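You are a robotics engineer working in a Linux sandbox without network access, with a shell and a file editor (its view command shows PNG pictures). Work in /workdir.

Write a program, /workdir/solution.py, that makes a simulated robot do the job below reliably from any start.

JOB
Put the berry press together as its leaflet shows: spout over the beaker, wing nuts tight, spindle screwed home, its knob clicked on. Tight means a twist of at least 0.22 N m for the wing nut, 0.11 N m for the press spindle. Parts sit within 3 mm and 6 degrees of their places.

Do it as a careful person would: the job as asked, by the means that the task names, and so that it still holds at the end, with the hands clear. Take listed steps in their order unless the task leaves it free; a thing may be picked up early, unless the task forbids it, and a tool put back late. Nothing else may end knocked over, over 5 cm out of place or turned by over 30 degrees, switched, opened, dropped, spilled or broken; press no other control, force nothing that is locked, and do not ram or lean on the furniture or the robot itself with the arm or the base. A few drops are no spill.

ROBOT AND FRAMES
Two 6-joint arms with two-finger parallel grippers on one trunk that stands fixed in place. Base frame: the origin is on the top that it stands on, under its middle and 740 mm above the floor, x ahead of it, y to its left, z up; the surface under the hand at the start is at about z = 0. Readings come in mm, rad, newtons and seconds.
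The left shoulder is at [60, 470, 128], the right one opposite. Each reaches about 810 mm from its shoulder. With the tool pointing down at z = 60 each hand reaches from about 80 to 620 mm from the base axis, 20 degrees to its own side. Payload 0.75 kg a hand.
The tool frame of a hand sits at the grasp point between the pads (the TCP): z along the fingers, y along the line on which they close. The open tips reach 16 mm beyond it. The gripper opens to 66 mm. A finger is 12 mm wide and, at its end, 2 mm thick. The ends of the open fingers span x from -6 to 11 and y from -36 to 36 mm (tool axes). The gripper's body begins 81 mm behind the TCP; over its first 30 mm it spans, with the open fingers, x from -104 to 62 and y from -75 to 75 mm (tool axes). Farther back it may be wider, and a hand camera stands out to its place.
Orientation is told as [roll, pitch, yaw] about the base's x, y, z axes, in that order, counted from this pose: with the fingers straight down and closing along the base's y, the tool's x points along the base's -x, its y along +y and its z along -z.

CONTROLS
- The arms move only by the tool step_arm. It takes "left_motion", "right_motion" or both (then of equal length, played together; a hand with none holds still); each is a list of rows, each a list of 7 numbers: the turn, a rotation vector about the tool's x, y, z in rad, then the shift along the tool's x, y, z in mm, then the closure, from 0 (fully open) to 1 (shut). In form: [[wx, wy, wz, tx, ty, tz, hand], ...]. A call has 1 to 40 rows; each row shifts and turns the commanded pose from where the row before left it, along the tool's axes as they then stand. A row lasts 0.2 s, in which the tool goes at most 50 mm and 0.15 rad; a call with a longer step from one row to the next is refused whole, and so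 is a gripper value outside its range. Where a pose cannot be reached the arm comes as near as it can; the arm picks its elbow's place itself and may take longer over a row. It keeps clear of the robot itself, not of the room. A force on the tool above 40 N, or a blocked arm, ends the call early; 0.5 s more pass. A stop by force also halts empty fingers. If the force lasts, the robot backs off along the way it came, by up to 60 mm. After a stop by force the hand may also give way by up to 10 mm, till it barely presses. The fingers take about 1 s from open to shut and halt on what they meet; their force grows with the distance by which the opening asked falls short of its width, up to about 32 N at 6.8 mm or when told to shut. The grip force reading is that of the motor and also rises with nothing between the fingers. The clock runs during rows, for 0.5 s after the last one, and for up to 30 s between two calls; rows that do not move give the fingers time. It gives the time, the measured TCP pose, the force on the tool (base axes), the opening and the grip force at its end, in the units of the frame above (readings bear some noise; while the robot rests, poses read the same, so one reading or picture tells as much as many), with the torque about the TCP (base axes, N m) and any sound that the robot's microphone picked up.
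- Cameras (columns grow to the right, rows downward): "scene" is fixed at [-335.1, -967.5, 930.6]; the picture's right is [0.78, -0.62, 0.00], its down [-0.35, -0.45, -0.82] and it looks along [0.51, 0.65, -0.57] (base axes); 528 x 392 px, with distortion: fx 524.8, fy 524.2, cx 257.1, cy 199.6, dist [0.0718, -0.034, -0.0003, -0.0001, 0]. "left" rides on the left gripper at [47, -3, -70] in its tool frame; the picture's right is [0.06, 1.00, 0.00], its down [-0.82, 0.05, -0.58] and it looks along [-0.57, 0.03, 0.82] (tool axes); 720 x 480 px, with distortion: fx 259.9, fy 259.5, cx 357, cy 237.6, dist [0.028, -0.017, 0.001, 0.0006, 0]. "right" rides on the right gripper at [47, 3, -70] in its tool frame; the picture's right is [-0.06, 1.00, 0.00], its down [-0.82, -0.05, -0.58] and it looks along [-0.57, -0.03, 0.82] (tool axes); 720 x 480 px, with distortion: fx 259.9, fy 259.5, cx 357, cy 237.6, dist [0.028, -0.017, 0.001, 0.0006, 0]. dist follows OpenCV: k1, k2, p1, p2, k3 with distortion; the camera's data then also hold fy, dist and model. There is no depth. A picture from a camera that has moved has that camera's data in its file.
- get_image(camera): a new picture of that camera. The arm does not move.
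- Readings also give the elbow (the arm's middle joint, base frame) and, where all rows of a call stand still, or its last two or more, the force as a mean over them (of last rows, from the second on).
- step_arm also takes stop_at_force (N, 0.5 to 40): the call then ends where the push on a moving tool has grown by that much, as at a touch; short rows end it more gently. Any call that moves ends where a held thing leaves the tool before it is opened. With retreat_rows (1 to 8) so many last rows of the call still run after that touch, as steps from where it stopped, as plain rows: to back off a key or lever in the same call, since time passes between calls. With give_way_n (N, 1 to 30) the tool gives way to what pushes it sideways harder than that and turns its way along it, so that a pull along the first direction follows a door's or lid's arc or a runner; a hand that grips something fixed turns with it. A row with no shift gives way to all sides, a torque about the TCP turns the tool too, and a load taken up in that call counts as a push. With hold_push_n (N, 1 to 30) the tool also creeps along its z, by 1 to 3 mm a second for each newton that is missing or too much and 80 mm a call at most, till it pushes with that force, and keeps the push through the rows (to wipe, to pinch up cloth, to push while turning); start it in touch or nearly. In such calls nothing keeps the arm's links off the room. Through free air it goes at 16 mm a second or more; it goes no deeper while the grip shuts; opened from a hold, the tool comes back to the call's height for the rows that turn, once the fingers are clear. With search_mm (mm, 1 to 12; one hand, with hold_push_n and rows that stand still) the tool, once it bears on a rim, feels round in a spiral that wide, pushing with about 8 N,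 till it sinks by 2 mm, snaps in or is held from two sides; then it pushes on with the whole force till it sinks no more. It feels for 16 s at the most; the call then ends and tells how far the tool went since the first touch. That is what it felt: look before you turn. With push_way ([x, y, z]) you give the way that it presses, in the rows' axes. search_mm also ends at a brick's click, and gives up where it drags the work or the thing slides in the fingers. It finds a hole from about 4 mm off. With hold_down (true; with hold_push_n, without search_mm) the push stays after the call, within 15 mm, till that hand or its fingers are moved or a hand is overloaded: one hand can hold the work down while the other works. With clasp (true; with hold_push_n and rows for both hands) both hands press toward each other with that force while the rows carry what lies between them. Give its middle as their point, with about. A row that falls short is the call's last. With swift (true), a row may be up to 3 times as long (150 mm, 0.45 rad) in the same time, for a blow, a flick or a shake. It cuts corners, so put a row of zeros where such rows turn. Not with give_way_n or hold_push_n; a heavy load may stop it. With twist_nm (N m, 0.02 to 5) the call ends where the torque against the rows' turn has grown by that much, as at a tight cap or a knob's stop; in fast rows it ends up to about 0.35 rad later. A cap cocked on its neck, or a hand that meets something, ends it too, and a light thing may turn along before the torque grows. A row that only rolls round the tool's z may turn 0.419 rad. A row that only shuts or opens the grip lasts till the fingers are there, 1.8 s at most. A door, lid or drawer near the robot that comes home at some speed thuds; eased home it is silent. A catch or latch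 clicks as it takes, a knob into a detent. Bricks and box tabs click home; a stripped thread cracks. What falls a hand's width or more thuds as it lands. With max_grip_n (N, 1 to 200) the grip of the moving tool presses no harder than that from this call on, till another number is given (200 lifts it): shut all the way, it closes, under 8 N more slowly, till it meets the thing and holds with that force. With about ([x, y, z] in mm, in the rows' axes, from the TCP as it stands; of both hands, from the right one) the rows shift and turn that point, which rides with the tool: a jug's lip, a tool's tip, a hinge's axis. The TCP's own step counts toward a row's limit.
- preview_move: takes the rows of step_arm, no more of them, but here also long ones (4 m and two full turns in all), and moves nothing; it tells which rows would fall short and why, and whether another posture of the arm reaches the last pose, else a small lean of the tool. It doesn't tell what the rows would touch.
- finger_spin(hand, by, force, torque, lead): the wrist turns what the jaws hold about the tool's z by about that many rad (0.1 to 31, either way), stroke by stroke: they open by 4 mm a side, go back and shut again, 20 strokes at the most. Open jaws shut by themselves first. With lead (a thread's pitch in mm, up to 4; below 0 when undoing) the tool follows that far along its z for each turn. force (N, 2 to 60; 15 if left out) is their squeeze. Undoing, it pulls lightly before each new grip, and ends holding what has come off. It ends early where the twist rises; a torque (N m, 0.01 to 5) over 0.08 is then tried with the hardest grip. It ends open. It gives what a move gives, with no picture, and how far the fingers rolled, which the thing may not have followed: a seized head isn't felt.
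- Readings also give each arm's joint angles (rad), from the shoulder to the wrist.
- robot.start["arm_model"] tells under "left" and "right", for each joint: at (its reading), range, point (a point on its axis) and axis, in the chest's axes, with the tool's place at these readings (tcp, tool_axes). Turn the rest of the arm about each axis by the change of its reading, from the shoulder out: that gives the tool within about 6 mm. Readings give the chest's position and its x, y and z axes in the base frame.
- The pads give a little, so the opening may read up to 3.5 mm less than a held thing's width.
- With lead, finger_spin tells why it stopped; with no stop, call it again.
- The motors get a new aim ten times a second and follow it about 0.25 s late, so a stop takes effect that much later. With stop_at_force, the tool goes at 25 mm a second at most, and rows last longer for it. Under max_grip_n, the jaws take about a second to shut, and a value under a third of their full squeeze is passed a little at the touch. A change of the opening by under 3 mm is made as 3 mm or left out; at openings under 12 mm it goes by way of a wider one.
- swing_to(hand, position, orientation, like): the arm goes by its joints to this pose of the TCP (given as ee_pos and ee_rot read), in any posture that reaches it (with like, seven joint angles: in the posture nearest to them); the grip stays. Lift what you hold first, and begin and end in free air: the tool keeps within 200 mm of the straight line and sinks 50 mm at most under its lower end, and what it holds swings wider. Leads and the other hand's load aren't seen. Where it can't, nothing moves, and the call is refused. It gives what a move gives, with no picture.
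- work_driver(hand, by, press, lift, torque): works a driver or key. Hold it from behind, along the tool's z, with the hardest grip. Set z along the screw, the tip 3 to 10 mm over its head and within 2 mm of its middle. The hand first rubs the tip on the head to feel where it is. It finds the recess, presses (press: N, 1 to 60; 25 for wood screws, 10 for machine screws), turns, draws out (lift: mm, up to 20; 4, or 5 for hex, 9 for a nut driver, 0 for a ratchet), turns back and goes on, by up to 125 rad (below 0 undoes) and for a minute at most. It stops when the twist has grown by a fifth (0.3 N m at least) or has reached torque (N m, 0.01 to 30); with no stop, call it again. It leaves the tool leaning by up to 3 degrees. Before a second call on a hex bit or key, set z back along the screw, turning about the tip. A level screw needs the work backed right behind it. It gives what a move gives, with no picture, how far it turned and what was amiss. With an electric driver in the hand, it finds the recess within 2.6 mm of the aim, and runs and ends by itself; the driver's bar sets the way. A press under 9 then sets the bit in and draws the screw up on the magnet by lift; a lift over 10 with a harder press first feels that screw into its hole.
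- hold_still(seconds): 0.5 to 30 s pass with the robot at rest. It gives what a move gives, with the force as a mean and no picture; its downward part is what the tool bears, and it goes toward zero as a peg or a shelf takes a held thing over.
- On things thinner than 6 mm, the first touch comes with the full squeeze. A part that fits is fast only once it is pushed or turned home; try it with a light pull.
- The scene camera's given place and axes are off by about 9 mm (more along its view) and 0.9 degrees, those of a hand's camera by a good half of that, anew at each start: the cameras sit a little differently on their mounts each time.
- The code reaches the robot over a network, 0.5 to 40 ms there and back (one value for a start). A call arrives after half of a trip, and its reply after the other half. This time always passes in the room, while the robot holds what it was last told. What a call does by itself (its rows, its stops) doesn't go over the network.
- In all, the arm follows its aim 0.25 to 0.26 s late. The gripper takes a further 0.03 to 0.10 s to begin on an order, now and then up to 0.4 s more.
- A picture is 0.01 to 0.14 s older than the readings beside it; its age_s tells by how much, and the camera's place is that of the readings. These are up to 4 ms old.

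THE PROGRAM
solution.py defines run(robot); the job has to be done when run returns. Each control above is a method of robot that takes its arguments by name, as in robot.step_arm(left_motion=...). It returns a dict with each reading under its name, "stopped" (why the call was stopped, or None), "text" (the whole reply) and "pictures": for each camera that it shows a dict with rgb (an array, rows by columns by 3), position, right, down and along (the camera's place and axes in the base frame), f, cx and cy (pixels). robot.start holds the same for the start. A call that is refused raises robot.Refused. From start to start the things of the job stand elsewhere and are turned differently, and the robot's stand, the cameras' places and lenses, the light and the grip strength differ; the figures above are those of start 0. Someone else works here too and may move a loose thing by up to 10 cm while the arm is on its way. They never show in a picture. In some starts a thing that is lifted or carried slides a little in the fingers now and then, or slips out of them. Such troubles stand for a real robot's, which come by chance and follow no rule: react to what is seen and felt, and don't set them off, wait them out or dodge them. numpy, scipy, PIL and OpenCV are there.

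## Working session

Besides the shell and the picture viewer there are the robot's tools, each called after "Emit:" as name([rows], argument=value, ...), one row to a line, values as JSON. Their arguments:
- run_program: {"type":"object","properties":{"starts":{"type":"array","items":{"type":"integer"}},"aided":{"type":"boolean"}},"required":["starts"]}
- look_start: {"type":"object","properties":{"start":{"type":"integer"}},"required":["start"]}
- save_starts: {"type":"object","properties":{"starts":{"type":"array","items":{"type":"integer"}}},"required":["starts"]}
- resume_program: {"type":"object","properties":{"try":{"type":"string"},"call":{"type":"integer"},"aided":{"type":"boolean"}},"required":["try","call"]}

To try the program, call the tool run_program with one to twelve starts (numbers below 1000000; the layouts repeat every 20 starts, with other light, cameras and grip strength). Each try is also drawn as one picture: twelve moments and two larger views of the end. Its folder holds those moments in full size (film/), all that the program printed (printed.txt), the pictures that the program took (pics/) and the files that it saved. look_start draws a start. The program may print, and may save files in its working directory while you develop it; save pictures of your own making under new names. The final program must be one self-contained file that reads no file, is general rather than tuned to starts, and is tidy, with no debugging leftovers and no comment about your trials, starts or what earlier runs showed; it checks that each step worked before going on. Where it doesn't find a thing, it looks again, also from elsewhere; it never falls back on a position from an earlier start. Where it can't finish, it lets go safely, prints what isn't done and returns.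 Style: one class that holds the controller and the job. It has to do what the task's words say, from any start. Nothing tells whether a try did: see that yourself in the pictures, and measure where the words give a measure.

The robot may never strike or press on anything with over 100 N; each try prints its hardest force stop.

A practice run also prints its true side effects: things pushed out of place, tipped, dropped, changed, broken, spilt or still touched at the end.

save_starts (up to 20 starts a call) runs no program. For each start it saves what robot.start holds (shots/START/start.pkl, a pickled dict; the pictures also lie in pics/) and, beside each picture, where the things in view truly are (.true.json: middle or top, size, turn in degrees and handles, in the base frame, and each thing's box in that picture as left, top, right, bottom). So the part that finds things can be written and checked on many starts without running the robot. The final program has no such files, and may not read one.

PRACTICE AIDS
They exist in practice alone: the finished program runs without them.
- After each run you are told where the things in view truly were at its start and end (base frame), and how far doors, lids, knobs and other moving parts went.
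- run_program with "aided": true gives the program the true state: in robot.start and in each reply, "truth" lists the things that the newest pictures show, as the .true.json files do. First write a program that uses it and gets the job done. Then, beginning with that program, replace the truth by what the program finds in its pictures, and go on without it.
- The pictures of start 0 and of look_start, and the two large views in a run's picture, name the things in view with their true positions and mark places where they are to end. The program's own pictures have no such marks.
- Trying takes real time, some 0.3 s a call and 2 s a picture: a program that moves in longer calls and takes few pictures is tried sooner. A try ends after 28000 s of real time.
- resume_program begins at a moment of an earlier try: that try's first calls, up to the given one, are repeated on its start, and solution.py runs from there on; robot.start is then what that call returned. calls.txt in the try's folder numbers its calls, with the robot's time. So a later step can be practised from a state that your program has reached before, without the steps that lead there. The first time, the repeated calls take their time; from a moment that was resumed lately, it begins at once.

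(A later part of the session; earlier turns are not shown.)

```bash
cd /workdir && cat src/f_control.py src/j_job.py
```

```text
class Trouble(Exception):
    """A step did not work as planned."""


class PressJob:
    """The controller of both arms and the job that they do."""

    def __init__(self, robot):
        self.robot, self.reading = robot, robot.start
        self.shapes = make_shapes()
        self.arms = [self.new_arm("left", 1), self.new_arm("right", -1)]
        self.things = {name: Record(name=name, kind=kind, shape=self.shapes[kind], pose=None, base=None, lost=False, tried=[])
                       for kind in LOOKS for name in ([kind, "other nut"] if kind == "nut" else [kind])}
        self.matches, self.clicked = [], False

    def new_arm(self, name, side):
        """An arm's state. Its joint offsets and its camera's mount are calibrated from pictures."""
        picture = self.robot.start["pictures"][name]
        rot = Rotation.from_euler("xyz", self.reading[name + "_ee_rot"]).as_matrix() @ DOWN
        camera = Rotation.from_matrix(np.c_[picture["right"], picture["down"], picture["along"]]).as_matrix()
        return Record(name=name, side=side, shoulder=np.array([60, 470 * side, 128.0]),
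                      signs=np.array([-side, 1, 1, -side, 1, -side]), offsets=np.zeros(6),
                      mount=pose([47.2, -2.84 * side, -70], rot.T @ camera), aim=None, goal=None,
                      way=np.zeros(6), lead=np.zeros(6), noise=np.zeros(6), doubt=POSTURE_DOUBT, closure=0.0, held=None, cast=np.zeros(2))

    # ------------------------------------------------------------ moving

    def call(self, control, **arguments):
        self.reading = getattr(self.robot, control)(**arguments)
        self.clicked |= "heard: snap" in self.reading["text"]
        return self.reading["stopped"]

    def read_joints(self, arm):
        angles = np.array(self.reading[arm.name + "_joint angles"])
        return angles[[0, 1, 3, 4, 5, 6]] * arm.signs - [0, 0, np.pi / 2, 0, 0, 0]

    def joints(self, arm):
        return self.read_joints(arm) + arm.offsets + arm.noise

    def tool(self, arm):
        return chain(arm.shoulder, self.joints(arm))[0]

    def goal(self, arm):
        return chain(arm.shoulder, arm.goal)[0]

    def width(self, arm):
        return self.reading[arm.name + "_width"]

    def twist(self, arm):
        """The torque against a forward roll of the hand."""
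        return -self.tool(arm)[:3, 2] @ self.reading[arm.name + "_wrist_torque"]

    def aim_for(self, arm, q):
        return chain(arm.shoulder, q - arm.offsets - arm.noise + arm.lead + servo_lead(arm.shoulder, q, arm.way))[0]

    def sync(self, arm):
        """Sets the commanded pose, on which all rows build and which a stop changes, so that the arm rests where it is."""
        arm.goal, arm.way = self.joints(arm), np.zeros(6)
        arm.aim = self.aim_for(arm, arm.goal)
        try:
            self.call("swing_to", hand=arm.name, position=arm.aim[:3, 3].tolist(),
                      orientation=Rotation.from_matrix(arm.aim[:3, :3] @ DOWN).as_euler("xyz").tolist(),
                      like=list(self.reading[arm.name + "_joint angles"]))
        except self.robot.Refused:
            arm.aim = chain(arm.shoulder, self.read_joints(arm))[0]

    def play(self, arm, path, rest=1, opening=None, **options):
        """Sets the fingers if asked to, then follows a path of true joint angles. Returns why it was stopped, if it was."""
        rows = []
        if opening is not None:
            arm.closure = float(np.clip(1 - opening / OPEN, 0, 1))
            rows += [[0] * 6 + [arm.closure]] * (1 if opening else 2)
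        for q in path:
            arm.way = np.clip(arm.way + (q - arm.goal) / 0.0008, -1, 1)
            aim = self.aim_for(arm, q)
            only_rolls = np.allclose(aim[:, 2:], arm.aim[:, 2:], rtol=0, atol=1e-8)
            count = int(max(np.divide(gap(arm.aim, aim), (48, 0.415 if only_rolls else 0.145)))) + 1
            for left in range(count, 0, -1):
                following = between(arm.aim, aim, 1 / left)
                step = inv(arm.aim) @ following
                rows.append([*turn_vector(step), *step[:3, 3], arm.closure])
                arm.aim = following
            arm.goal = q
        rows += [[0] * 6 + [arm.closure]] * rest
        for first in range(0, len(rows), 40):
            motion = np.round(rows[first:first + 40], 7).tolist()
            stopped = self.call("step_arm", **{arm.name + "_motion": motion}, **options)
            if not stopped and first + 40 >= len(rows) and len(path):
                if max(np.divide(gap(self.tool(arm), self.goal(arm)), (25, 7 * DEG))) > 1:
                    stopped = "it fell short of its aim"
            if stopped:
                self.sync(arm)
                return stopped
        return None

    def sweep(self, arm, start, end, pace=1.0):
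        """The path from one set of joint angles to another."""
        marks = [chain(arm.shoulder, q)[0] for q in np.linspace(start, end, 6)]
        rows = sum(max(np.divide(gap(a, b), (30, 0.09))) for a, b in zip(marks, marks[1:]))
        return [start + s * (end - start) for s in eased(int(rows / pace) + 2)]

    def line(self, arm, start, end, step=12.0):
        """The path on which the tool goes straight from one pose to another."""
        rows = int(max(np.divide(gap(start, end), (step, step / 200)))) + 2
        path = [joints_for(arm.shoulder, between(start, end, s)) for s in eased(rows)]
        if min(spare for _, spare in path) < -2 or abs(np.diff([q for q, _ in path], axis=0)).max() > 1:
            raise Trouble("a straight move is out of reach")
        return [q for q, _ in path]

    def follow(self, arm, path, trust=0.0):
        """Follows a path to its end. As far as the way is trusted to be free, the miss teaches how far each
        motor has to lead its joint."""
        start, stopped = self.joints(arm), self.play(arm, path)
        if stopped:
            raise Trouble(f"the {arm.name} arm was stopped: {stopped}")
        miss, moved = arm.goal - self.joints(arm), self.joints(arm) - start
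        telling = (abs(arm.way) == 1) & ((abs(moved) > 0.1 * DEG) | (miss * arm.way > 0))
        arm.lead = np.clip(arm.lead + trust * telling * miss, -1.5 * DEG, 1.5 * DEG)

    def slide(self, arm, T, step=12.0, free=True):
        """Moves the tool straight to a pose."""
        arm.goal = self.joints(arm)
        self.follow(arm, self.line(arm, self.goal(arm), T, step), 0.6 * free)

    def settle(self, arm, within, tries=4):
        """Repeats the last move until the tool is close to its goal. Returns how far off it stays."""
        T = self.goal(arm)
        for _ in range(tries):
            if gap(self.tool(arm), T)[0] > within:
                self.slide(arm, T)
        return gap(self.tool(arm), T)[0]

    def hold_at(self, arm, T):
        """Brings the tool to a pose and eases the motors off, so that the joints' friction keeps it there."""
        self.slide(arm, T, 8)
        self.settle(arm, 1.8, tries=2)
        arm.way = np.zeros(6)
        self.follow(arm, [arm.goal])

    def roll(self, arm, to, pace=0.4, **options):
        """Turns the last joint alone to an angle. Returns whether a growing twist stopped it."""
        path = np.linspace(arm.goal, np.r_[arm.goal[:5], to], int(abs(to - arm.goal[5]) / pace) + 2)
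        stopped = self.play(arm, path[1:], **options)
        if stopped and "torque" not in stopped:
            raise Trouble(f"the {arm.name} arm was stopped: {stopped}")
        return bool(stopped)

    def set_opening(self, arm, opening, force=200):
        self.play(arm, [], rest=1 if opening else 2, opening=opening, max_grip_n=force)

    # ------------------------------------------------------------ taking and placing parts

    def seat_pose(self, seat):
        return pose(apply(self.things[seat.on].pose, seat.at), self.things["stand"].pose[:3, :3])

    def draw_back(self, arm, by=BACK_OFF):
        T = self.tool(arm)
        self.slide(arm, shifted(T, -by * T[:3, 2]), 8, free=False)

    def let_go(self, arm, opening):
        self.set_opening(arm, min(opening, OPEN))
        if arm.held:
            arm.held.pose, arm.held = self.tool(arm) @ arm.held.in_hand, None
        self.draw_back(arm)

    def take(self, thing, plan):
        """Picks a part up and measures how it lies in the hand."""
        arm, opening = plan.arm, min(plan.width + 2 * PICK_PLAY, OPEN)

        def grip_pose(back):
            T = self.above_support(thing.pose @ plan.grip, opening, thing.shape, thing.pose)
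            return shifted(T, -back * T[:3, 2])

        self.set_opening(arm, opening)
        self.go(arm, grip_pose(BACK_OFF))
        thing.lost = True
        thing.tried.append(self.goal(arm))
        for back, spread in ((12, doubt(2.5, 4, 4)), (0, doubt(1, 1))):
            expected = thing.pose
            self.observe(arm, thing, spread)
            if thing.score < POOR_FIT or max(np.divide(gap(expected, thing.pose), (12, 14 * DEG))) > 1:
                raise Trouble(f"the {thing.kind} is not where it was")
            self.slide(arm, grip_pose(back), 8 if back else 4)
        if self.settle(arm, 1.5, tries=2) > 4:
            raise Trouble(f"the hand does not get to the {thing.kind}")
        self.set_opening(arm, 0, KINDS[thing.kind].force)
        if abs(self.width(arm) - plan.width) > 4:
            self.let_go(arm, opening)
            raise Trouble(f"the fingers missed the {thing.kind}")
        T = self.tool(arm)
        thing.in_hand, thing.base, thing.lost, thing.source = inv(T) @ thing.pose, None, False, thing.pose
        thing.in_hand[1, 3] -= apply(thing.in_hand @ plan.grip, TIPS)[1]
        arm.held, arm.plan, arm.grip, arm.misses = thing, plan, self.width(arm), 0
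        self.slide(arm, shifted(T, PICK_LIFT * Z), 8, free=False)
        self.check_hold(arm)
        self.observe(arm, thing, doubt(2, 1.5))

    def set_down(self, arm, at):
        """Puts the held part down on the table."""
        thing = arm.held
        self.go(arm, shifted(at, PICK_LIFT * Z) @ inv(thing.in_hand))
        for height in (10, 0):
            self.check_hold(arm)
            self.observe(arm, thing, doubt(2, 1.5))
            self.slide(arm, shifted(self.above_support(at @ inv(thing.in_hand), arm.grip, thing.shape, at), height * Z), 5)
        self.let_go(arm, arm.plan.width + 2 * PICK_PLAY)
        self.observe(arm, thing, doubt(3, 3))
        thing.lost, thing.tried = thing.score < GOOD_FIT, []

    def set_back(self, arm):
        if arm.held:
            self.set_down(arm, arm.held.source)

    def holding(self, arm):
        return arm.held is not None and abs(self.width(arm) - arm.grip) < 4

    def check_hold(self, arm):
        if not self.holding(arm):
            raise Trouble(f"the {arm.held.kind} has slipped in the fingers")

    def put(self, arm, seat):
        """Lowers the held part onto its seat, watching both, and lets it go."""
        thing, plan = arm.held, arm.plan
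        rot = (inv(self.seat_pose(seat)) @ plan.end)[:3, :3]

        def over_seat(height, aside=(0, 0)):
            return self.seat_pose(seat) @ pose([*aside, height], rot) @ inv(thing.in_hand)

        def offset():
            self.check_hold(arm)
            self.observe(arm, thing, doubt(1.5, 1), at_press=True)
            return apply(inv(self.seat_pose(seat)), thing.pose[:3, 3])

        def aims(aside):
            for _ in range(5):
                self.slide(arm, over_seat(seat.contact + 4, aside), 6)
                miss = np.linalg.norm(offset()[:2] - aside)
                if miss < seat.play:
                    break
            return miss < 2 * seat.play

        def enters(aside):
            """Presses the part lightly on its seat's rim, and wipes it round there if it does not go in."""
            height = seat.contact - 7
            self.slide(arm, over_seat(height, aside), 3, free=False)
            if offset()[2] < seat.contact - 3.5:
                return True
            spiral = [2.5 * np.sin(a / 3) * np.array([np.cos(a), np.sin(a)]) for a in np.linspace(0, 3 * np.pi, 19)]
            self.follow(arm, [joints_for(arm.shoulder, over_seat(height, aside + by))[0] for by in spiral])
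            return offset()[2] < seat.contact - 3.5

        self.go(arm, over_seat(seat.lift))
        offset()
        for aside in np.array([(0, 0), (0, 0), (1.2, 0), (-0.6, 1), (-0.6, -1)]) * (-1) ** arm.misses:
            if aims(aside) and enters(aside):
                for height, enough in ((-1.5, 2), (-5, 3.8)):
                    self.slide(arm, over_seat(height), 4, free=False)
                    if offset()[2] < enough:
                        return self.let_go(arm, plan.width + 2 * PLACE_PLAY)
            self.slide(arm, over_seat(seat.contact + 10), 6, free=False)
            offset()
        arm.misses += 1
        raise Trouble(f"the {thing.kind} does not go onto its seat")

    def sits(self, arm, thing, seat):
        """Whether a picture shows a part upright in its place."""
        self.observe(arm, thing, doubt(2, 2), at_press=True)
        off = inv(self.seat_pose(seat)) @ thing.pose
        if thing.score < POOR_FIT or abs(off[2, 3]) > 4.2 or angle(off[:3, 2], Z) > 6 * DEG:
            return False
        thing.pose = self.seat_pose(seat) @ pose(off[:3, 3] * [1, 1, 0], turn(upright(off[:3, 2], Z)) @ off[:3, :3])
        self.observe(arm, thing, doubt(0.05, 1, 2, 0.3), at_press=True)
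        return np.linalg.norm(apply(inv(self.seat_pose(seat)), thing.pose[:3, 3])[:2]) < seat.within

    def confirm_seat(self, arm, thing, seat):
        """Checks that a part that was let go sits in its place, if need be also from above. From then on
        it belongs to the stand."""
        placed = thing.pose
        if not self.sits(arm, thing, seat):
            thing.pose, above = placed, apply(self.seat_pose(seat), (thing.shape.high[2] + 30) * Z)
            above[2] = max(above[2], self.things["stand"].pose[2, 3] + SHOULDER)
            arm, rot = self.reach_down(above, 0)
            self.set_opening(arm, OPEN)
            self.go(arm, pose(above, rot))
            if not self.sits(arm, thing, seat):
                thing.lost = thing.score < FAIR_FIT
                raise Trouble(f"the {thing.kind} does not sit in its place")
        thing.base, thing.seat, self.clicked = self.things["stand"], seat, False

    def fetch(self, seat):
        """Picks up the loose part that is easiest to bring to a seat. Returns the arm that holds it."""
        loose = [thing for thing in self.things.values() if thing.kind == seat.kind and not thing.base]
        for thing in loose:
            if thing.pose is None or thing.lost:
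                self.locate(thing)
        plans = [(plan, thing) for thing in loose if (plan := self.plan_for(thing, seat))]
        if not plans:
            loose[0].lost, loose[0].tried = True, []
            raise Trouble(f"no grip takes the {seat.kind} to its seat")
        plan, thing = min(plans, key=lambda item: item[0].cost)
        self.take(thing, plan)
        return plan.arm

    def mount(self, seat):
        """Brings a part of the right kind onto a seat."""
        for _ in range(4):
            arm = next((arm for arm in self.arms if arm.held), None) or self.fetch(seat)
            if not arm.plan.halfway:
                break
            self.set_down(arm, arm.plan.end)
        else:
            raise Trouble(f"no grip takes the {seat.kind} to its seat")
        thing = arm.held
        self.put(arm, seat)
        self.confirm_seat(arm, thing, seat)
        return thing

    # ------------------------------------------------------------ screwing and pressing

    def reach_down(self, point, behind):
        """The nearer arm, and its most upright tool orientation with the TCP a distance behind a point."""
        arm = min(self.arms, key=lambda arm: np.linalg.norm(arm.shoulder - point))
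        out = unit((point - arm.shoulder) * [1, 1, 0])
        for lean in np.arange(0, 31) * DEG:
            y, z = np.cross(Z, out), np.sin(lean) * out - np.cos(lean) * Z
            rot = np.c_[np.cross(y, z), y, z]
            if joints_for(arm.shoulder, pose(point - (behind + 28) * z, rot))[1] > 8:
                return arm, rot
        raise Trouble("the press is out of reach")

    def wrench(self, arm, torque):
        """Rolls on in small steps until the twist at rest has reached a torque. Returns whether it has."""
        for to in np.arange(arm.goal[5], min(arm.goal[5] + 45 * DEG, JOINT_HIGH[5]), 4 * DEG)[1:]:
            self.roll(arm, to, rest=2)
            if self.twist(arm) > torque:
                return True
        return False

    def height_on_stand(self, arm, part, yaw=0.1):
        """Measures how far a part has been screwed down."""
        self.observe(arm, part, doubt(0.2, 0.25, yaw, 1.5), at_press=True)
        if part.score < POOR_FIT / 2:
            part.base, part.lost = None, True
            raise Trouble(f"the {part.kind} has come off")
        return apply(inv(self.things["stand"].pose), part.pose[:3, 3])[2]

    def tighten_nut(self, nut):
        """Drives the wings round with the half-open fingers as with a fork, half a turn at a stroke."""
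        arm, rot = self.reach_down(apply(nut.pose, WINGS * Z), 11)

        def behind_wings():
            x, y, _ = nut.pose[:3, 1] @ rot
            return wrap(np.arctan2(-x, y) + 0.45 + 0.9, np.pi) - 0.9

        def fork(back=0):
            return pose(apply(nut.pose, WINGS * Z) - (11 + back) * rot[:, 2], rot @ turn(behind_wings() * Z))

        self.set_opening(arm, 54)
        self.go(arm, fork(28))
        self.height_on_stand(arm, nut, 15)
        for _ in range(9):
            self.hold_at(arm, fork())
            for _ in range(4):
                snug = self.roll(arm, 2.35, 0.25, opening=24, max_grip_n=15, twist_nm=0.1) or self.twist(arm) > 0.2
                tight = snug and self.wrench(arm, NUT_TWIST)
                y = self.tool(arm)[:3, 1]
                nut.pose = pose(nut.pose[:3, 3], turn((np.arctan2(y[1], y[0]) - 33 * DEG) * Z))
                self.roll(arm, behind_wings(), opening=54, max_grip_n=200)
                if snug:
                    break
            if self.height_on_stand(arm, nut, 15) < NUT_HOME + 3 and tight:
                return self.draw_back(arm, 28)
        raise Trouble("the wing nut does not tighten")

    def screw_spindle(self, spindle):
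        """Turns the spindle by its collar, a third of a turn at a stroke, until it is home and tight."""
        arm, rot = self.reach_down(apply(spindle.pose, COLLAR * Z), 8)

        def grip(roll, back=0):
            return pose(apply(spindle.pose, (COLLAR - 1) * Z) - (8 + back) * rot[:, 2], rot @ turn(roll * Z))

        def screws_down():
            for _ in range(3):
                snug = self.roll(arm, 1.1, 0.2, opening=0, max_grip_n=10, twist_nm=0.12) or self.twist(arm) > 0.18
                if self.width(arm) < 24:
                    raise Trouble("the fingers missed the spindle")
                self.roll(arm, -0.4 if snug else -1.1, opening=44, max_grip_n=200)
                if snug:
                    return True
            return False

        self.set_opening(arm, 44)
        self.go(arm, grip(-1.1, 28))
        self.height_on_stand(arm, spindle)
        snug = tight = False
        for _ in range(14):
            self.hold_at(arm, grip(-0.4 if snug else -1.1))
            if snug:
                self.set_opening(arm, 0, 20)
                snug = tight = self.wrench(arm, SPINDLE_TWIST)
                self.set_opening(arm, 44)
            else:
                snug, tight = screws_down(), False
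            if self.height_on_stand(arm, spindle) < SPINDLE_HOME + 3.5 and tight:
                return self.draw_back(arm, 28)
        raise Trouble("the spindle does not screw home")

    def click_knob(self, knob):
        """Presses on the knob with the shut fingers, harder and harder, until it clicks."""
        arm, rot = self.reach_down(apply(knob.pose, KNOB_TOP * Z), 16)

        def above(height):
            return pose(apply(knob.pose, (KNOB_TOP + height) * Z), rot) @ pose(-TIPS)

        self.set_opening(arm, OPEN)
        self.go(arm, above(20))
        self.height_on_stand(arm, knob)
        self.set_opening(arm, 0, 20)
        self.slide(arm, above(5), 4)
        self.settle(arm, 1.5)
        for push in (14, 22, 30):
            self.play(arm, [], rest=14, hold_push_n=push, push_way=(-Z @ rot).tolist())
            if self.clicked:
                break
        self.sync(arm)
        self.slide(arm, above(22), 6, free=False)
        if not self.clicked:
            raise Trouble("the knob did not click")

    # ------------------------------------------------------------ the job

    def back_out(self, arm):
        """Moves a hand that is near something to where it has more room."""
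        room, hand, T = self.room([arm.held]), self.hand_points(self.width(arm), arm.held), self.tool(arm)
        if self.clearance(room, arm, [self.joints(arm)], hand) < 2 * ROUTE_MARGIN:
            ways = [Z] if arm.held else [-T[:3, 2], Z]
            moves = [(joints_for(arm.shoulder, shifted(T, far * way)), far * way) for way in ways for far in (40, 20)]
            moves = [(self.clearance(room, arm, self.sweep(arm, self.joints(arm), q)[1:], hand), by) for (q, spare), by in moves if spare > 0]
            if moves:
                self.slide(arm, shifted(T, max(moves, key=lambda move: move[0])[1]), 8, free=False)

    def recover(self):
        """Clears the hands after a mishap and looks for what has been lost."""
        for arm in self.arms:
            if arm.held and not self.holding(arm):
                thing, arm.held = arm.held, None
                thing.pose, thing.lost = pose(self.tool(arm)[:3, 3] * [1, 1, 0], thing.source[:3, :3]), True
                self.set_opening(arm, min(arm.plan.width + 2 * PLACE_PLAY, OPEN))
            self.back_out(arm)
            if arm.held and arm.misses > 1:
                self.set_back(arm)
        for thing in self.things.values():
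            if thing.lost:
                self.locate(thing)

    def persist(self, step, subject):
        """Does a step, trying again after mishaps."""
        for attempt in range(ATTEMPTS):
            try:
                if attempt:
                    self.recover()
                return step(subject)
            except Trouble as trouble:
                print(f"The {subject.kind} needs another try: {trouble}")
        raise Trouble(f"the {subject.kind} could not be fitted")

    def clear_away(self, thing):
        """Moves a part that lies so close to the stand that it could not be taken in its turn."""
        arm = next((arm for arm in self.arms if arm.held), None)
        if arm is None and (plan := self.plan_early(thing)):
            self.take(thing, plan)
            arm = plan.arm
        if arm:
            self.set_down(arm, arm.plan.end)

    def assemble(self, seat):
        """Does one step of the leaflet."""
        part = next((thing for thing in self.things.values() if thing.base and thing.seat is seat), None)
        part = part or self.mount(seat)
        fasten = dict(nut=self.tighten_nut, spindle=self.screw_spindle, knob=self.click_knob).get(seat.kind)
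        if fasten:
            fasten(part)

    def run(self):
        steps = list(SEATS)
        try:
            self.take_stock()
            for thing in self.things.values():
                if thing.pose is None and (thing.kind in KINDS or thing.kind == "stand"):
                    self.persist(self.locate, thing)
            for thing in self.things.values():
                if thing.kind in KINDS and gap(thing.pose, self.things["stand"].pose)[0] < 220:
                    self.persist(self.clear_away, thing)
            while steps:
                self.persist(self.assemble, steps[0])
                steps.pop(0)
        except Trouble as trouble:
            print(f"Stopped, as {trouble}. Not done:", ", ".join(seat.kind for seat in steps))
        self.withdraw()

    def withdraw(self):
        """Leaves the hands empty and clear of everything."""
        for arm, action in product(self.arms, (self.back_out, self.set_back, self.park)):
            try:
                action(arm)
            except Trouble as trouble:
                print(f"The {arm.name} arm could not withdraw as planned: {trouble}")


def run(robot):
    PressJob(robot).run()
```

```bash
cd /workdir && cat src/a_geom.py src/c_shapes.py src/d_arm.py
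```

```text
"""Puts the berry press together as its leaflet shows.

The hand cameras survey the table and calibrate the arms. Each part is found by fitting its
known shape to the edges in the pictures, is picked up, measured in the hand, set in its place
and checked. Lengths are in mm, angles in rad, poses are 4 x 4 matrices in the base frame.
"""
from itertools import combinations, product
from types import SimpleNamespace as Record

import cv2
import numpy as np
from scipy import ndimage
from scipy.optimize import least_squares
from scipy.spatial import ConvexHull
from scipy.spatial.transform import Rotation

DEG = np.pi / 180
X, Y, Z = np.eye(3)
HANDS = ("left", "right")


# ---------------------------------------------------------------- poses

def pose(at=(0, 0, 0), rot=None):
    T = np.eye(4)
    T[:3, 3] = at
    if rot is not None:
        T[:3, :3] = rot
    return T


def turn(vector):
    return cv2.Rodrigues(np.asarray(vector, float))[0]


def turn_vector(rot):
    return Rotation.from_matrix(rot[:3, :3]).as_rotvec()


def inv(T):
    return pose(-T[:3, :3].T @ T[:3, 3], T[:3, :3].T)


def apply(T, points):
    return np.asarray(points, float) @ T[:3, :3].T + T[:3, 3]


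def unit(v):
    return v / (np.linalg.norm(v, axis=-1, keepdims=True) + 1e-12)


def shifted(T, by):
    return pose(T[:3, 3] + by, T[:3, :3])


def turned(T, vector, about):
    rot = turn(vector)
    return pose(about + rot @ (T[:3, 3] - about), rot @ T[:3, :3])


def gap(A, B):
    """Distance and angle between two poses."""
    cos = (np.trace(A[:3, :3].T @ B[:3, :3]) - 1) / 2
    return np.linalg.norm(A[:3, 3] - B[:3, 3]), np.arccos(np.clip(cos, -1, 1))


def angle(a, b):
    return np.arccos(np.clip(unit(a) @ unit(b), -1, 1))


def upright(a, b):
    """The smallest turn that takes direction a to direction b."""
    return unit(np.cross(a, b) + 1e-9 * X) * angle(a, b)


def between(A, B, s):
    return pose(A[:3, 3] + s * (B[:3, 3] - A[:3, 3]), A[:3, :3] @ turn(s * turn_vector(inv(A) @ B)))


def wrap(a, period=2 * np.pi):
    return (a + period / 2) % period - period / 2



# ---------------------------------------------------------------- the things and the hand
# A part's frame has its origin under its axis, z up. The stand's origin lies under the axis of
# the press, its posts stand along x and the beaker's ring lies toward -y.

STANDING = turn(np.pi / 2 * X)
POST, RING, SHOULDER, STUD_TOP = 85.0, -96.0, 165.0, 199.0


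def stand_shape():
    post = [(0, 11), (7.5, 11), (7.5, SHOULDER), (3.9, SHOULDER), (3.9, STUD_TOP - 2), (1.9, STUD_TOP), (0, STUD_TOP)]
    lug = [(59.7, 62.2), (66.8, 62.2), (66.8, 74), (63.1, 74), (59.7, 68.6)]
    return shape(prism(rounded(-104.2, 104.2, -130, 69.6, 20), 0, 11, step=4),
                 lathe([(23.3, 11), (28, 11), (28, 18), (23.3, 18)], pose(RING * Y)),
                 lathe([(0, 11), (32.7, 11), (21.8, 19), (21.8, 57.2), (67, 57.2), (67, 62.2), (0, 62.2)], step=4),
                 *[lathe(post, pose(x * X), 4) for x in (-POST, POST)],
                 *[prism(lug, -4.7, 4.7, pose(rot=turn((90 + a) * DEG * Z) @ STANDING))
                   for a in (0, 60, -60, 120, -120, 159, -159)], cell=2)


def board_shape():
    corners = np.array([(1, 1), (-1, 1), (-1, -1), (1, -1)])
    inlay = np.c_[corners * (144.6, 344.6), np.full(4, 9)]
    return shape(prism(corners * (150, 350), 0, 9, step=8),
                 *[stroke(a, b, step=8) for a, b in zip(inlay, np.roll(inlay, 1, 0))], cell=4)


def leaflet_shape():
    face = [(-96.5, -210, 0), (-96.5, 210, 0), (56, 210, 265), (56, -210, 265)]
    return shape(hull(face + [(96.5, -210, 0), (96.5, 210, 0)]),
                 *[stroke(a, b, (-0.87, 0, 0.5), step=8) for a, b in zip(face, np.roll(face, 1, 0))], cell=8)


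def pan_shape():
    spout = [(-12.2, 0), (12.2, 0), (12.2, 21), (9.9, 21), (9.9, 4), (-9.9, 4), (-9.9, 21), (-12.2, 21)]
    return shape(lathe([(0, 0), (58, 0), (58, 21), (55, 21), (55, 4), (0, 4)]),
                 lathe([(0, 4), (3.9, 4), (3.9, 18.5), (1.9, 20.5), (0, 20.5)]),
                 prism(spout, 54, 88, pose(rot=STANDING)), cut=box(-9.8, 9.8, -70, -40, 4.1, 30))


def nut_shape():
    wing = [(7, 2.2), (13, 4.2), (20.2, 12.9), (18, 21.7), (12.3, 20.8), (7.1, 11.8)]
    return shape(lathe([(4.3, 0), (8.25, 0), (8.25, 11), (4.3, 11)], step=1.5),
                 *[prism(wing, -1.7, 1.7, pose(rot=turn(a * Z) @ STANDING), 1.5) for a in (0, np.pi)], cell=0.5)


def make_shapes():
    return dict(
        board=board_shape(), leaflet=leaflet_shape(), stand=stand_shape(), pan=pan_shape(), nut=nut_shape(),
        block=shape(prism([(27.4, 27.4), (-27.4, 27.4), (-27.4, -27.4), (27.4, -27.4)], 0, 30), ring(6.6, 30),
                    cut=lathe([(0, 4), (6.6, 4), (6.6, 40), (0, 40)])),
        beaker=shape(lathe([(0, 0), (22, 0), (25, 41.4), (22, 41.4), (19.1, 4), (0, 4)])),
        disc=shape(lathe([(4.4, 0), (37.5, 0), (37.5, 7.3), (11, 7.3), (11, 24), (4.4, 24)]),
                   *[ring(r, 7.3) for r in (16, 19, 23, 26, 30, 33)]),
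        basket=shape(lathe([(40, 0), (45.4, 0), (45.4, 70), (40, 70)]),
                     *[ring(45.5, z, face=(1, 0)) for z in (7.4, 18, 51.8, 62.2)]),
        plate=shape(lathe([(0, 0), (37.3, 0), (37.3, 10.5), (11.8, 10.5), (11.8, 60), (9, 60), (9, 62), (0, 62)])),
        bar=shape(prism(rounded(-103, 103, -14.9, 14.9, 10.5), 0, 18),
                  lathe([(0, 18), (12.9, 18), (12.9, 22), (0, 22)]), ring(6.6, 22),
                  *[ring(5.1, 18, pose(x * X)) for x in (-POST, POST)]),
        spindle=shape(lathe([(0, 0), (3.7, 0), (4.7, 1), (4.7, 19), (5.7, 21.3), (5.7, 58.5), (14.7, 58.5),
                             (14.7, 75.3), (5, 75.3), (5, 88.2), (3.6, 90), (0, 90)], step=2), cell=0.7),
        knob=shape(lathe([(0, 0), (24.7, 0), (28.2, 4.5), (28.2, 15), (26.2, 20), (0, 23)])),
        finger=shape(hull([(x, y, z) for z, xs, thick in ((16.5, (-2, 8), 2.5), (-35, (-16, 19), 21),
                                                          (-58, (-24, 22), 30), (-76, (-24, 22), 30))
                           for x in xs for y in (0, thick)]), box(0, 25, 4, 34, -66, -46), cell=2),
        palm=shape(box(-42, 18, -76, 76, -108, -75), box(-104, 62, -24, 24, -125, -81),
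                   box(-40, 40, -40, 40, -200, -100), cell=5),
        robot=shape(box(-50, 50, -50, 50, 0, 700),
                    *[box(-140, front, y - half, y + half, 0, top) for y in (-470, 470)
                      for front, half, top in ((170, 80, 90), (135, 102, 70), (110, 60, 180))], cell=12))


def grips(at, across, width, depth, yaws=(0,), cost=0.0, loose=0.0, down=-Z):
    """Ways to hold a part: the pads close along a direction on a point, their tips a depth beyond it.
    A loose grip is good for carrying, and costs that much more for seating the part."""
    return [Record(at=turn(a * Z) @ at, across=turn(a * Z) @ across, down=down, width=width, depth=depth,
                   cost=cost, loose=loose) for a in yaws]


ROUND, HALF = np.arange(24) * 15 * DEG, (0, np.pi)


def handling(force, ways, pick_yaws=ROUND, yaws=ROUND, rests=(0,)):
    """A part's grip force and grips, the turns about its axis that leave it alike and that its seat allows,
    and the tilts in degrees at which it lies still."""
    return Record(force=force, grips=ways, pick_yaws=pick_yaws, yaws=yaws, rests=rests)


KINDS = dict(
    beaker=handling(10, grips(36 * Z, X, 50, 12)),
    pan=handling(30, grips(14 * Z, X, 7.8, 7, ROUND[:12]), [0], [0]),
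    disc=handling(25, grips(18 * Z, X, 22, 7)),
    basket=handling(30, grips((42.7, 0, 58), X, 5.4, 11)),
    plate=handling(25, grips(50 * Z, X, 23.6, 11)),
    bar=handling(30, grips(11.5 * Z, Y, 29.6, 8), HALF, HALF),
    nut=handling(25, grips(6 * Z, Y, 16.4, 4) + grips(14 * Z, X, 40, 5, loose=4)
                 + grips(5.5 * Z, Z, 11, -1, cost=0.5, loose=np.inf, down=Y), HALF, rests=(0, 90)),
    spindle=handling(30, grips(66.8 * Z, X, 29, 8) + grips(47 * Z, X, 11.2, 5, cost=0.6), rests=(80,)),
    knob=handling(30, grips(11.5 * Z, X, 56, 8)))


def lying(turns, tips=(0,), circle=360):
    """Orientations: tipped about the own x axis by some degrees, then turned in steps about the vertical."""
    return [turn(a * circle / turns * DEG * Z) @ turn(tip * DEG * X) for tip in tips for a in range(turns)]


def looks(colour, turns, tilts=(12, 22)):
    """A colour as logarithms of red over green and green over blue, likely orientations, and tilts on the board's edge."""
    return Record(colour=colour, turns=turns, tilts=tilts)


FACING_US = [turn(a * DEG * Z) for a in range(-24, 25, 3)]
LOOKS = dict(
    board=looks(None, FACING_US, ()), leaflet=looks(None, FACING_US, ()), stand=looks((0.8, 0.09), lying(60), ()),
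    bar=looks((0.8, 0.09), lying(40, circle=180), ()), basket=looks((0.22, 0.34), lying(1)),
    beaker=looks((-0.21, -0.1), lying(1)), block=looks((0.17, 0.35), lying(8, circle=90)),
    disc=looks((0.02, 0.06), lying(1)), pan=looks((0.06, 0.17), lying(36), (9,)), plate=looks((0.14, 0.26), lying(1)),
    knob=looks((0.28, 0.22), lying(1)),
    nut=looks((0.19, 0.58), lying(24, (70, 90, 115, 135)) + lying(12, (0, 180), 180), (25,)),
    spindle=looks((0.01, 0.04), lying(40, (72, 81, 90, 99)), ()))
BOARD_HUE = (0.05, 0.11)
BOARD_TOP, BASE_TOP = 9.0, 20.0
GOOD_FIT, FAIR_FIT, POOR_FIT = 0.42, 0.34, 0.22         # shares of a thing's edges that are found

MARGIN, ROUTE_MARGIN = 3.0, 14.0       # least clearance at the work and on the way
SUNK = 5.5                             # how much lower the table is taken to be in planning
PICK_PLAY, PLACE_PLAY = 8.0, 5.0       # gap between each open finger and the part
PICK_LIFT, BACK_OFF = 40.0, 45.0
REGRIP_COST = 1.2                      # on the scale of the tool's squared lean
SLIDE = (2.5 * DEG, 7 * DEG, 5 * DEG, 3, 1.2, 3)        # how a held part may turn and shift, in tool axes
POSTURE_DOUBT, READING_DOUBT = 0.3 * DEG, 0.08 * DEG    # joint errors in a new posture and after a look

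# Postures of the right arm from which its camera sees the table; the left arm mirrors them.
SURVEY = DEG * np.array([(6, -20, 3, 9, 114, 8), (8, -5, -15, 6, 104, -1), (0, -57, 30, 37, 89, -47),
                         (43, -4, -10, 19, 102, 44), (37, 8, -27, 9, 96, 36), (52, 9, -29, 7, 95, -31),
                         (39, 14, -37, 1, 115, -101), (38, -9, -4, -2, 101, -42), (52, 1, -24, -14, 115, 91)])


def seat(kind, on, at, contact, lift, play=1.0, within=4.0):
    """A part's place on another, the height above it of the first contact and of the approach, the aim's
    play, and how far aside the part may then seem to sit; that is less where the seat does not centre it."""
    return Record(kind=kind, on=on, at=np.array(at, float), contact=contact, lift=lift, play=play, within=within)


SEATS = [seat("beaker", "stand", (0, RING, 11), 7, 22, 0.7), seat("pan", "stand", (0, 0, 62.2), 12, 27),
         seat("disc", "pan", (0, 0, 4), 17, 32, within=2.4), seat("basket", "stand", (0, 0, 66.2), 8, 38, within=2.4),
         seat("plate", "stand", (0, 0, 90), 46, 61, within=2.4), seat("bar", "stand", (0, 0, SHOULDER), 34, 49),
         seat("nut", "stand", (-POST, 0, 190), 9, 24), seat("nut", "stand", (POST, 0, 190), 9, 24),
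         seat("spindle", "bar", (0, 0, 3), 19, 34), seat("knob", "spindle", (0, 0, 76), 14, 29, 0.7)]
NUT_HOME, SPINDLE_HOME = 183.0, 155.5  # heights on the stand
WINGS, COLLAR, KNOB_TOP = 14.5, 66.8, 23.0     # heights on the nut, the spindle and the knob
NUT_TWIST, SPINDLE_TWIST = 0.42, 0.24  # N m to be read at the wrist, whose own friction takes up to 0.12
ATTEMPTS = 7

# ---------------------------------------------------------------- arm kinematics
# Joint angles turn right-handed about z, y, y, x, y, x; at zero the upper arm stands upright and
# the forearm and the tool point ahead.

UPPER_ARM, FOREARM, HAND_LENGTH = np.array([59.55, 0, 300]), 300.0, 199.9
TOOL_AXES = np.array([[0, 0, 1.0], [0, 1, 0], [-1, 0, 0]])
OPEN, TIPS = 66.0, np.array([2.7, 0, 16.5])      # the widest opening; the point between the fingertips
DOWN = np.diag([-1.0, 1, -1])
JOINT_LOW = np.array([-3.0, -1.76, -1.47, -2.98, 0.25, -2.98])
JOINT_HIGH = np.array([3.0, 1.16, 1.45, 2.98, 2.13, 2.98])


def chain(shoulder, q):
    """The tool's pose, and the direction of and a point on each joint's axis."""
    r1 = turn(q[0] * Z)
    r2 = r1 @ turn(q[1] * Y)
    r3 = r2 @ turn(q[2] * Y)
    r4 = r3 @ turn(q[3] * X)
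    r6 = r4 @ turn(q[4] * Y) @ turn(q[5] * X)
    elbow = shoulder + r2 @ UPPER_ARM
    wrist = elbow + FOREARM * r3[:, 0]
    return (pose(wrist + HAND_LENGTH * r6[:, 0], r6 @ TOOL_AXES),
            np.array([Z, r1[:, 1], r1[:, 1], r3[:, 0], r4[:, 1], r6[:, 0]]),
            np.array([shoulder, shoulder, elbow, wrist, wrist, wrist]))


def joints_for(shoulder, T):
    """Joint angles for a tool pose, and the reach to spare (below 0: too far)."""
    wrist = T[:3, 3] - HAND_LENGTH * T[:3, 2] - shoulder
    upper, bend = np.linalg.norm(UPPER_ARM), np.arctan2(UPPER_ARM[0], UPPER_ARM[2])
    spare = upper + FOREARM - np.linalg.norm(wrist)
    d = np.clip(upper + FOREARM - spare, 50, upper + FOREARM - 1e-3)
    q1 = np.arctan2(wrist[1], wrist[0])
    q2 = (np.arctan2(np.hypot(*wrist[:2]), wrist[2]) - bend
          - np.arccos((upper ** 2 + d ** 2 - FOREARM ** 2) / (2 * upper * d)))
    q3 = np.pi / 2 + bend - np.arccos((upper ** 2 + FOREARM ** 2 - d ** 2) / (2 * upper * FOREARM))
    m = (turn(q1 * Z) @ turn((q2 + q3) * Y)).T @ T[:3, :3] @ TOOL_AXES.T
    return np.array([q1, q2, q3, np.arctan2(m[1, 0], -m[2, 0]), np.arccos(np.clip(m[0, 0], -1, 1)),
                     np.arctan2(m[0, 1], m[0, 2])]), spare


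def twists(axes, points):
    """Columns of (turn, shift at the origin) for turns about the given axes."""
    return np.vstack([axes.T, np.cross(points, axes).T])


def free_twists(axes, point):
    """Columns for three turns about a point and three shifts, all along the given axes."""
    return np.c_[twists(axes, np.tile(point, (3, 1))), np.vstack([np.zeros((3, 3)), axes.T])]


def twisted(T, twist, near):
    """A pose after a small twist, which is exact near the given point."""
    return shifted(turned(T, twist[:3], near), twist[3:] + np.cross(twist[:3], near))


def reach_cost(q, spare):
    """How awkward a posture is; infinite beyond the arm's limits."""
    margin = np.minimum(q - JOINT_LOW, JOINT_HIGH - q).min()
    if spare < 6 or margin < 0:
        return np.inf
    return max(0, 1 - spare / 40) ** 2 + max(0, 1 - margin / 0.3) ** 2 + 0.05 * q[3] ** 2 + 0.02 * q[5] ** 2


def servo_lead(shoulder, q, way):
    """How far the motors' aim has to lie ahead of the soft joints, against friction and weight."""
    T, axes, points = chain(shoulder, q)
    lever = (axes * np.cross(T[:3, 3] - 110 * T[:3, 2] - points, -Z)).sum(1) / 100
    friction = np.array([0.16, 0.05 + 0.16 * abs(lever[1]), 0.38, 0.13, 0.14, 0.18])
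    return (way * friction - lever * [0, 0.25, 0.12, 0.55, 0.46, 0]) * DEG


def eased(count):
    """Fractions of a move that starts and ends gently."""
    return (1 - np.cos(np.pi * np.arange(1, count + 1) / count)) / 2
```

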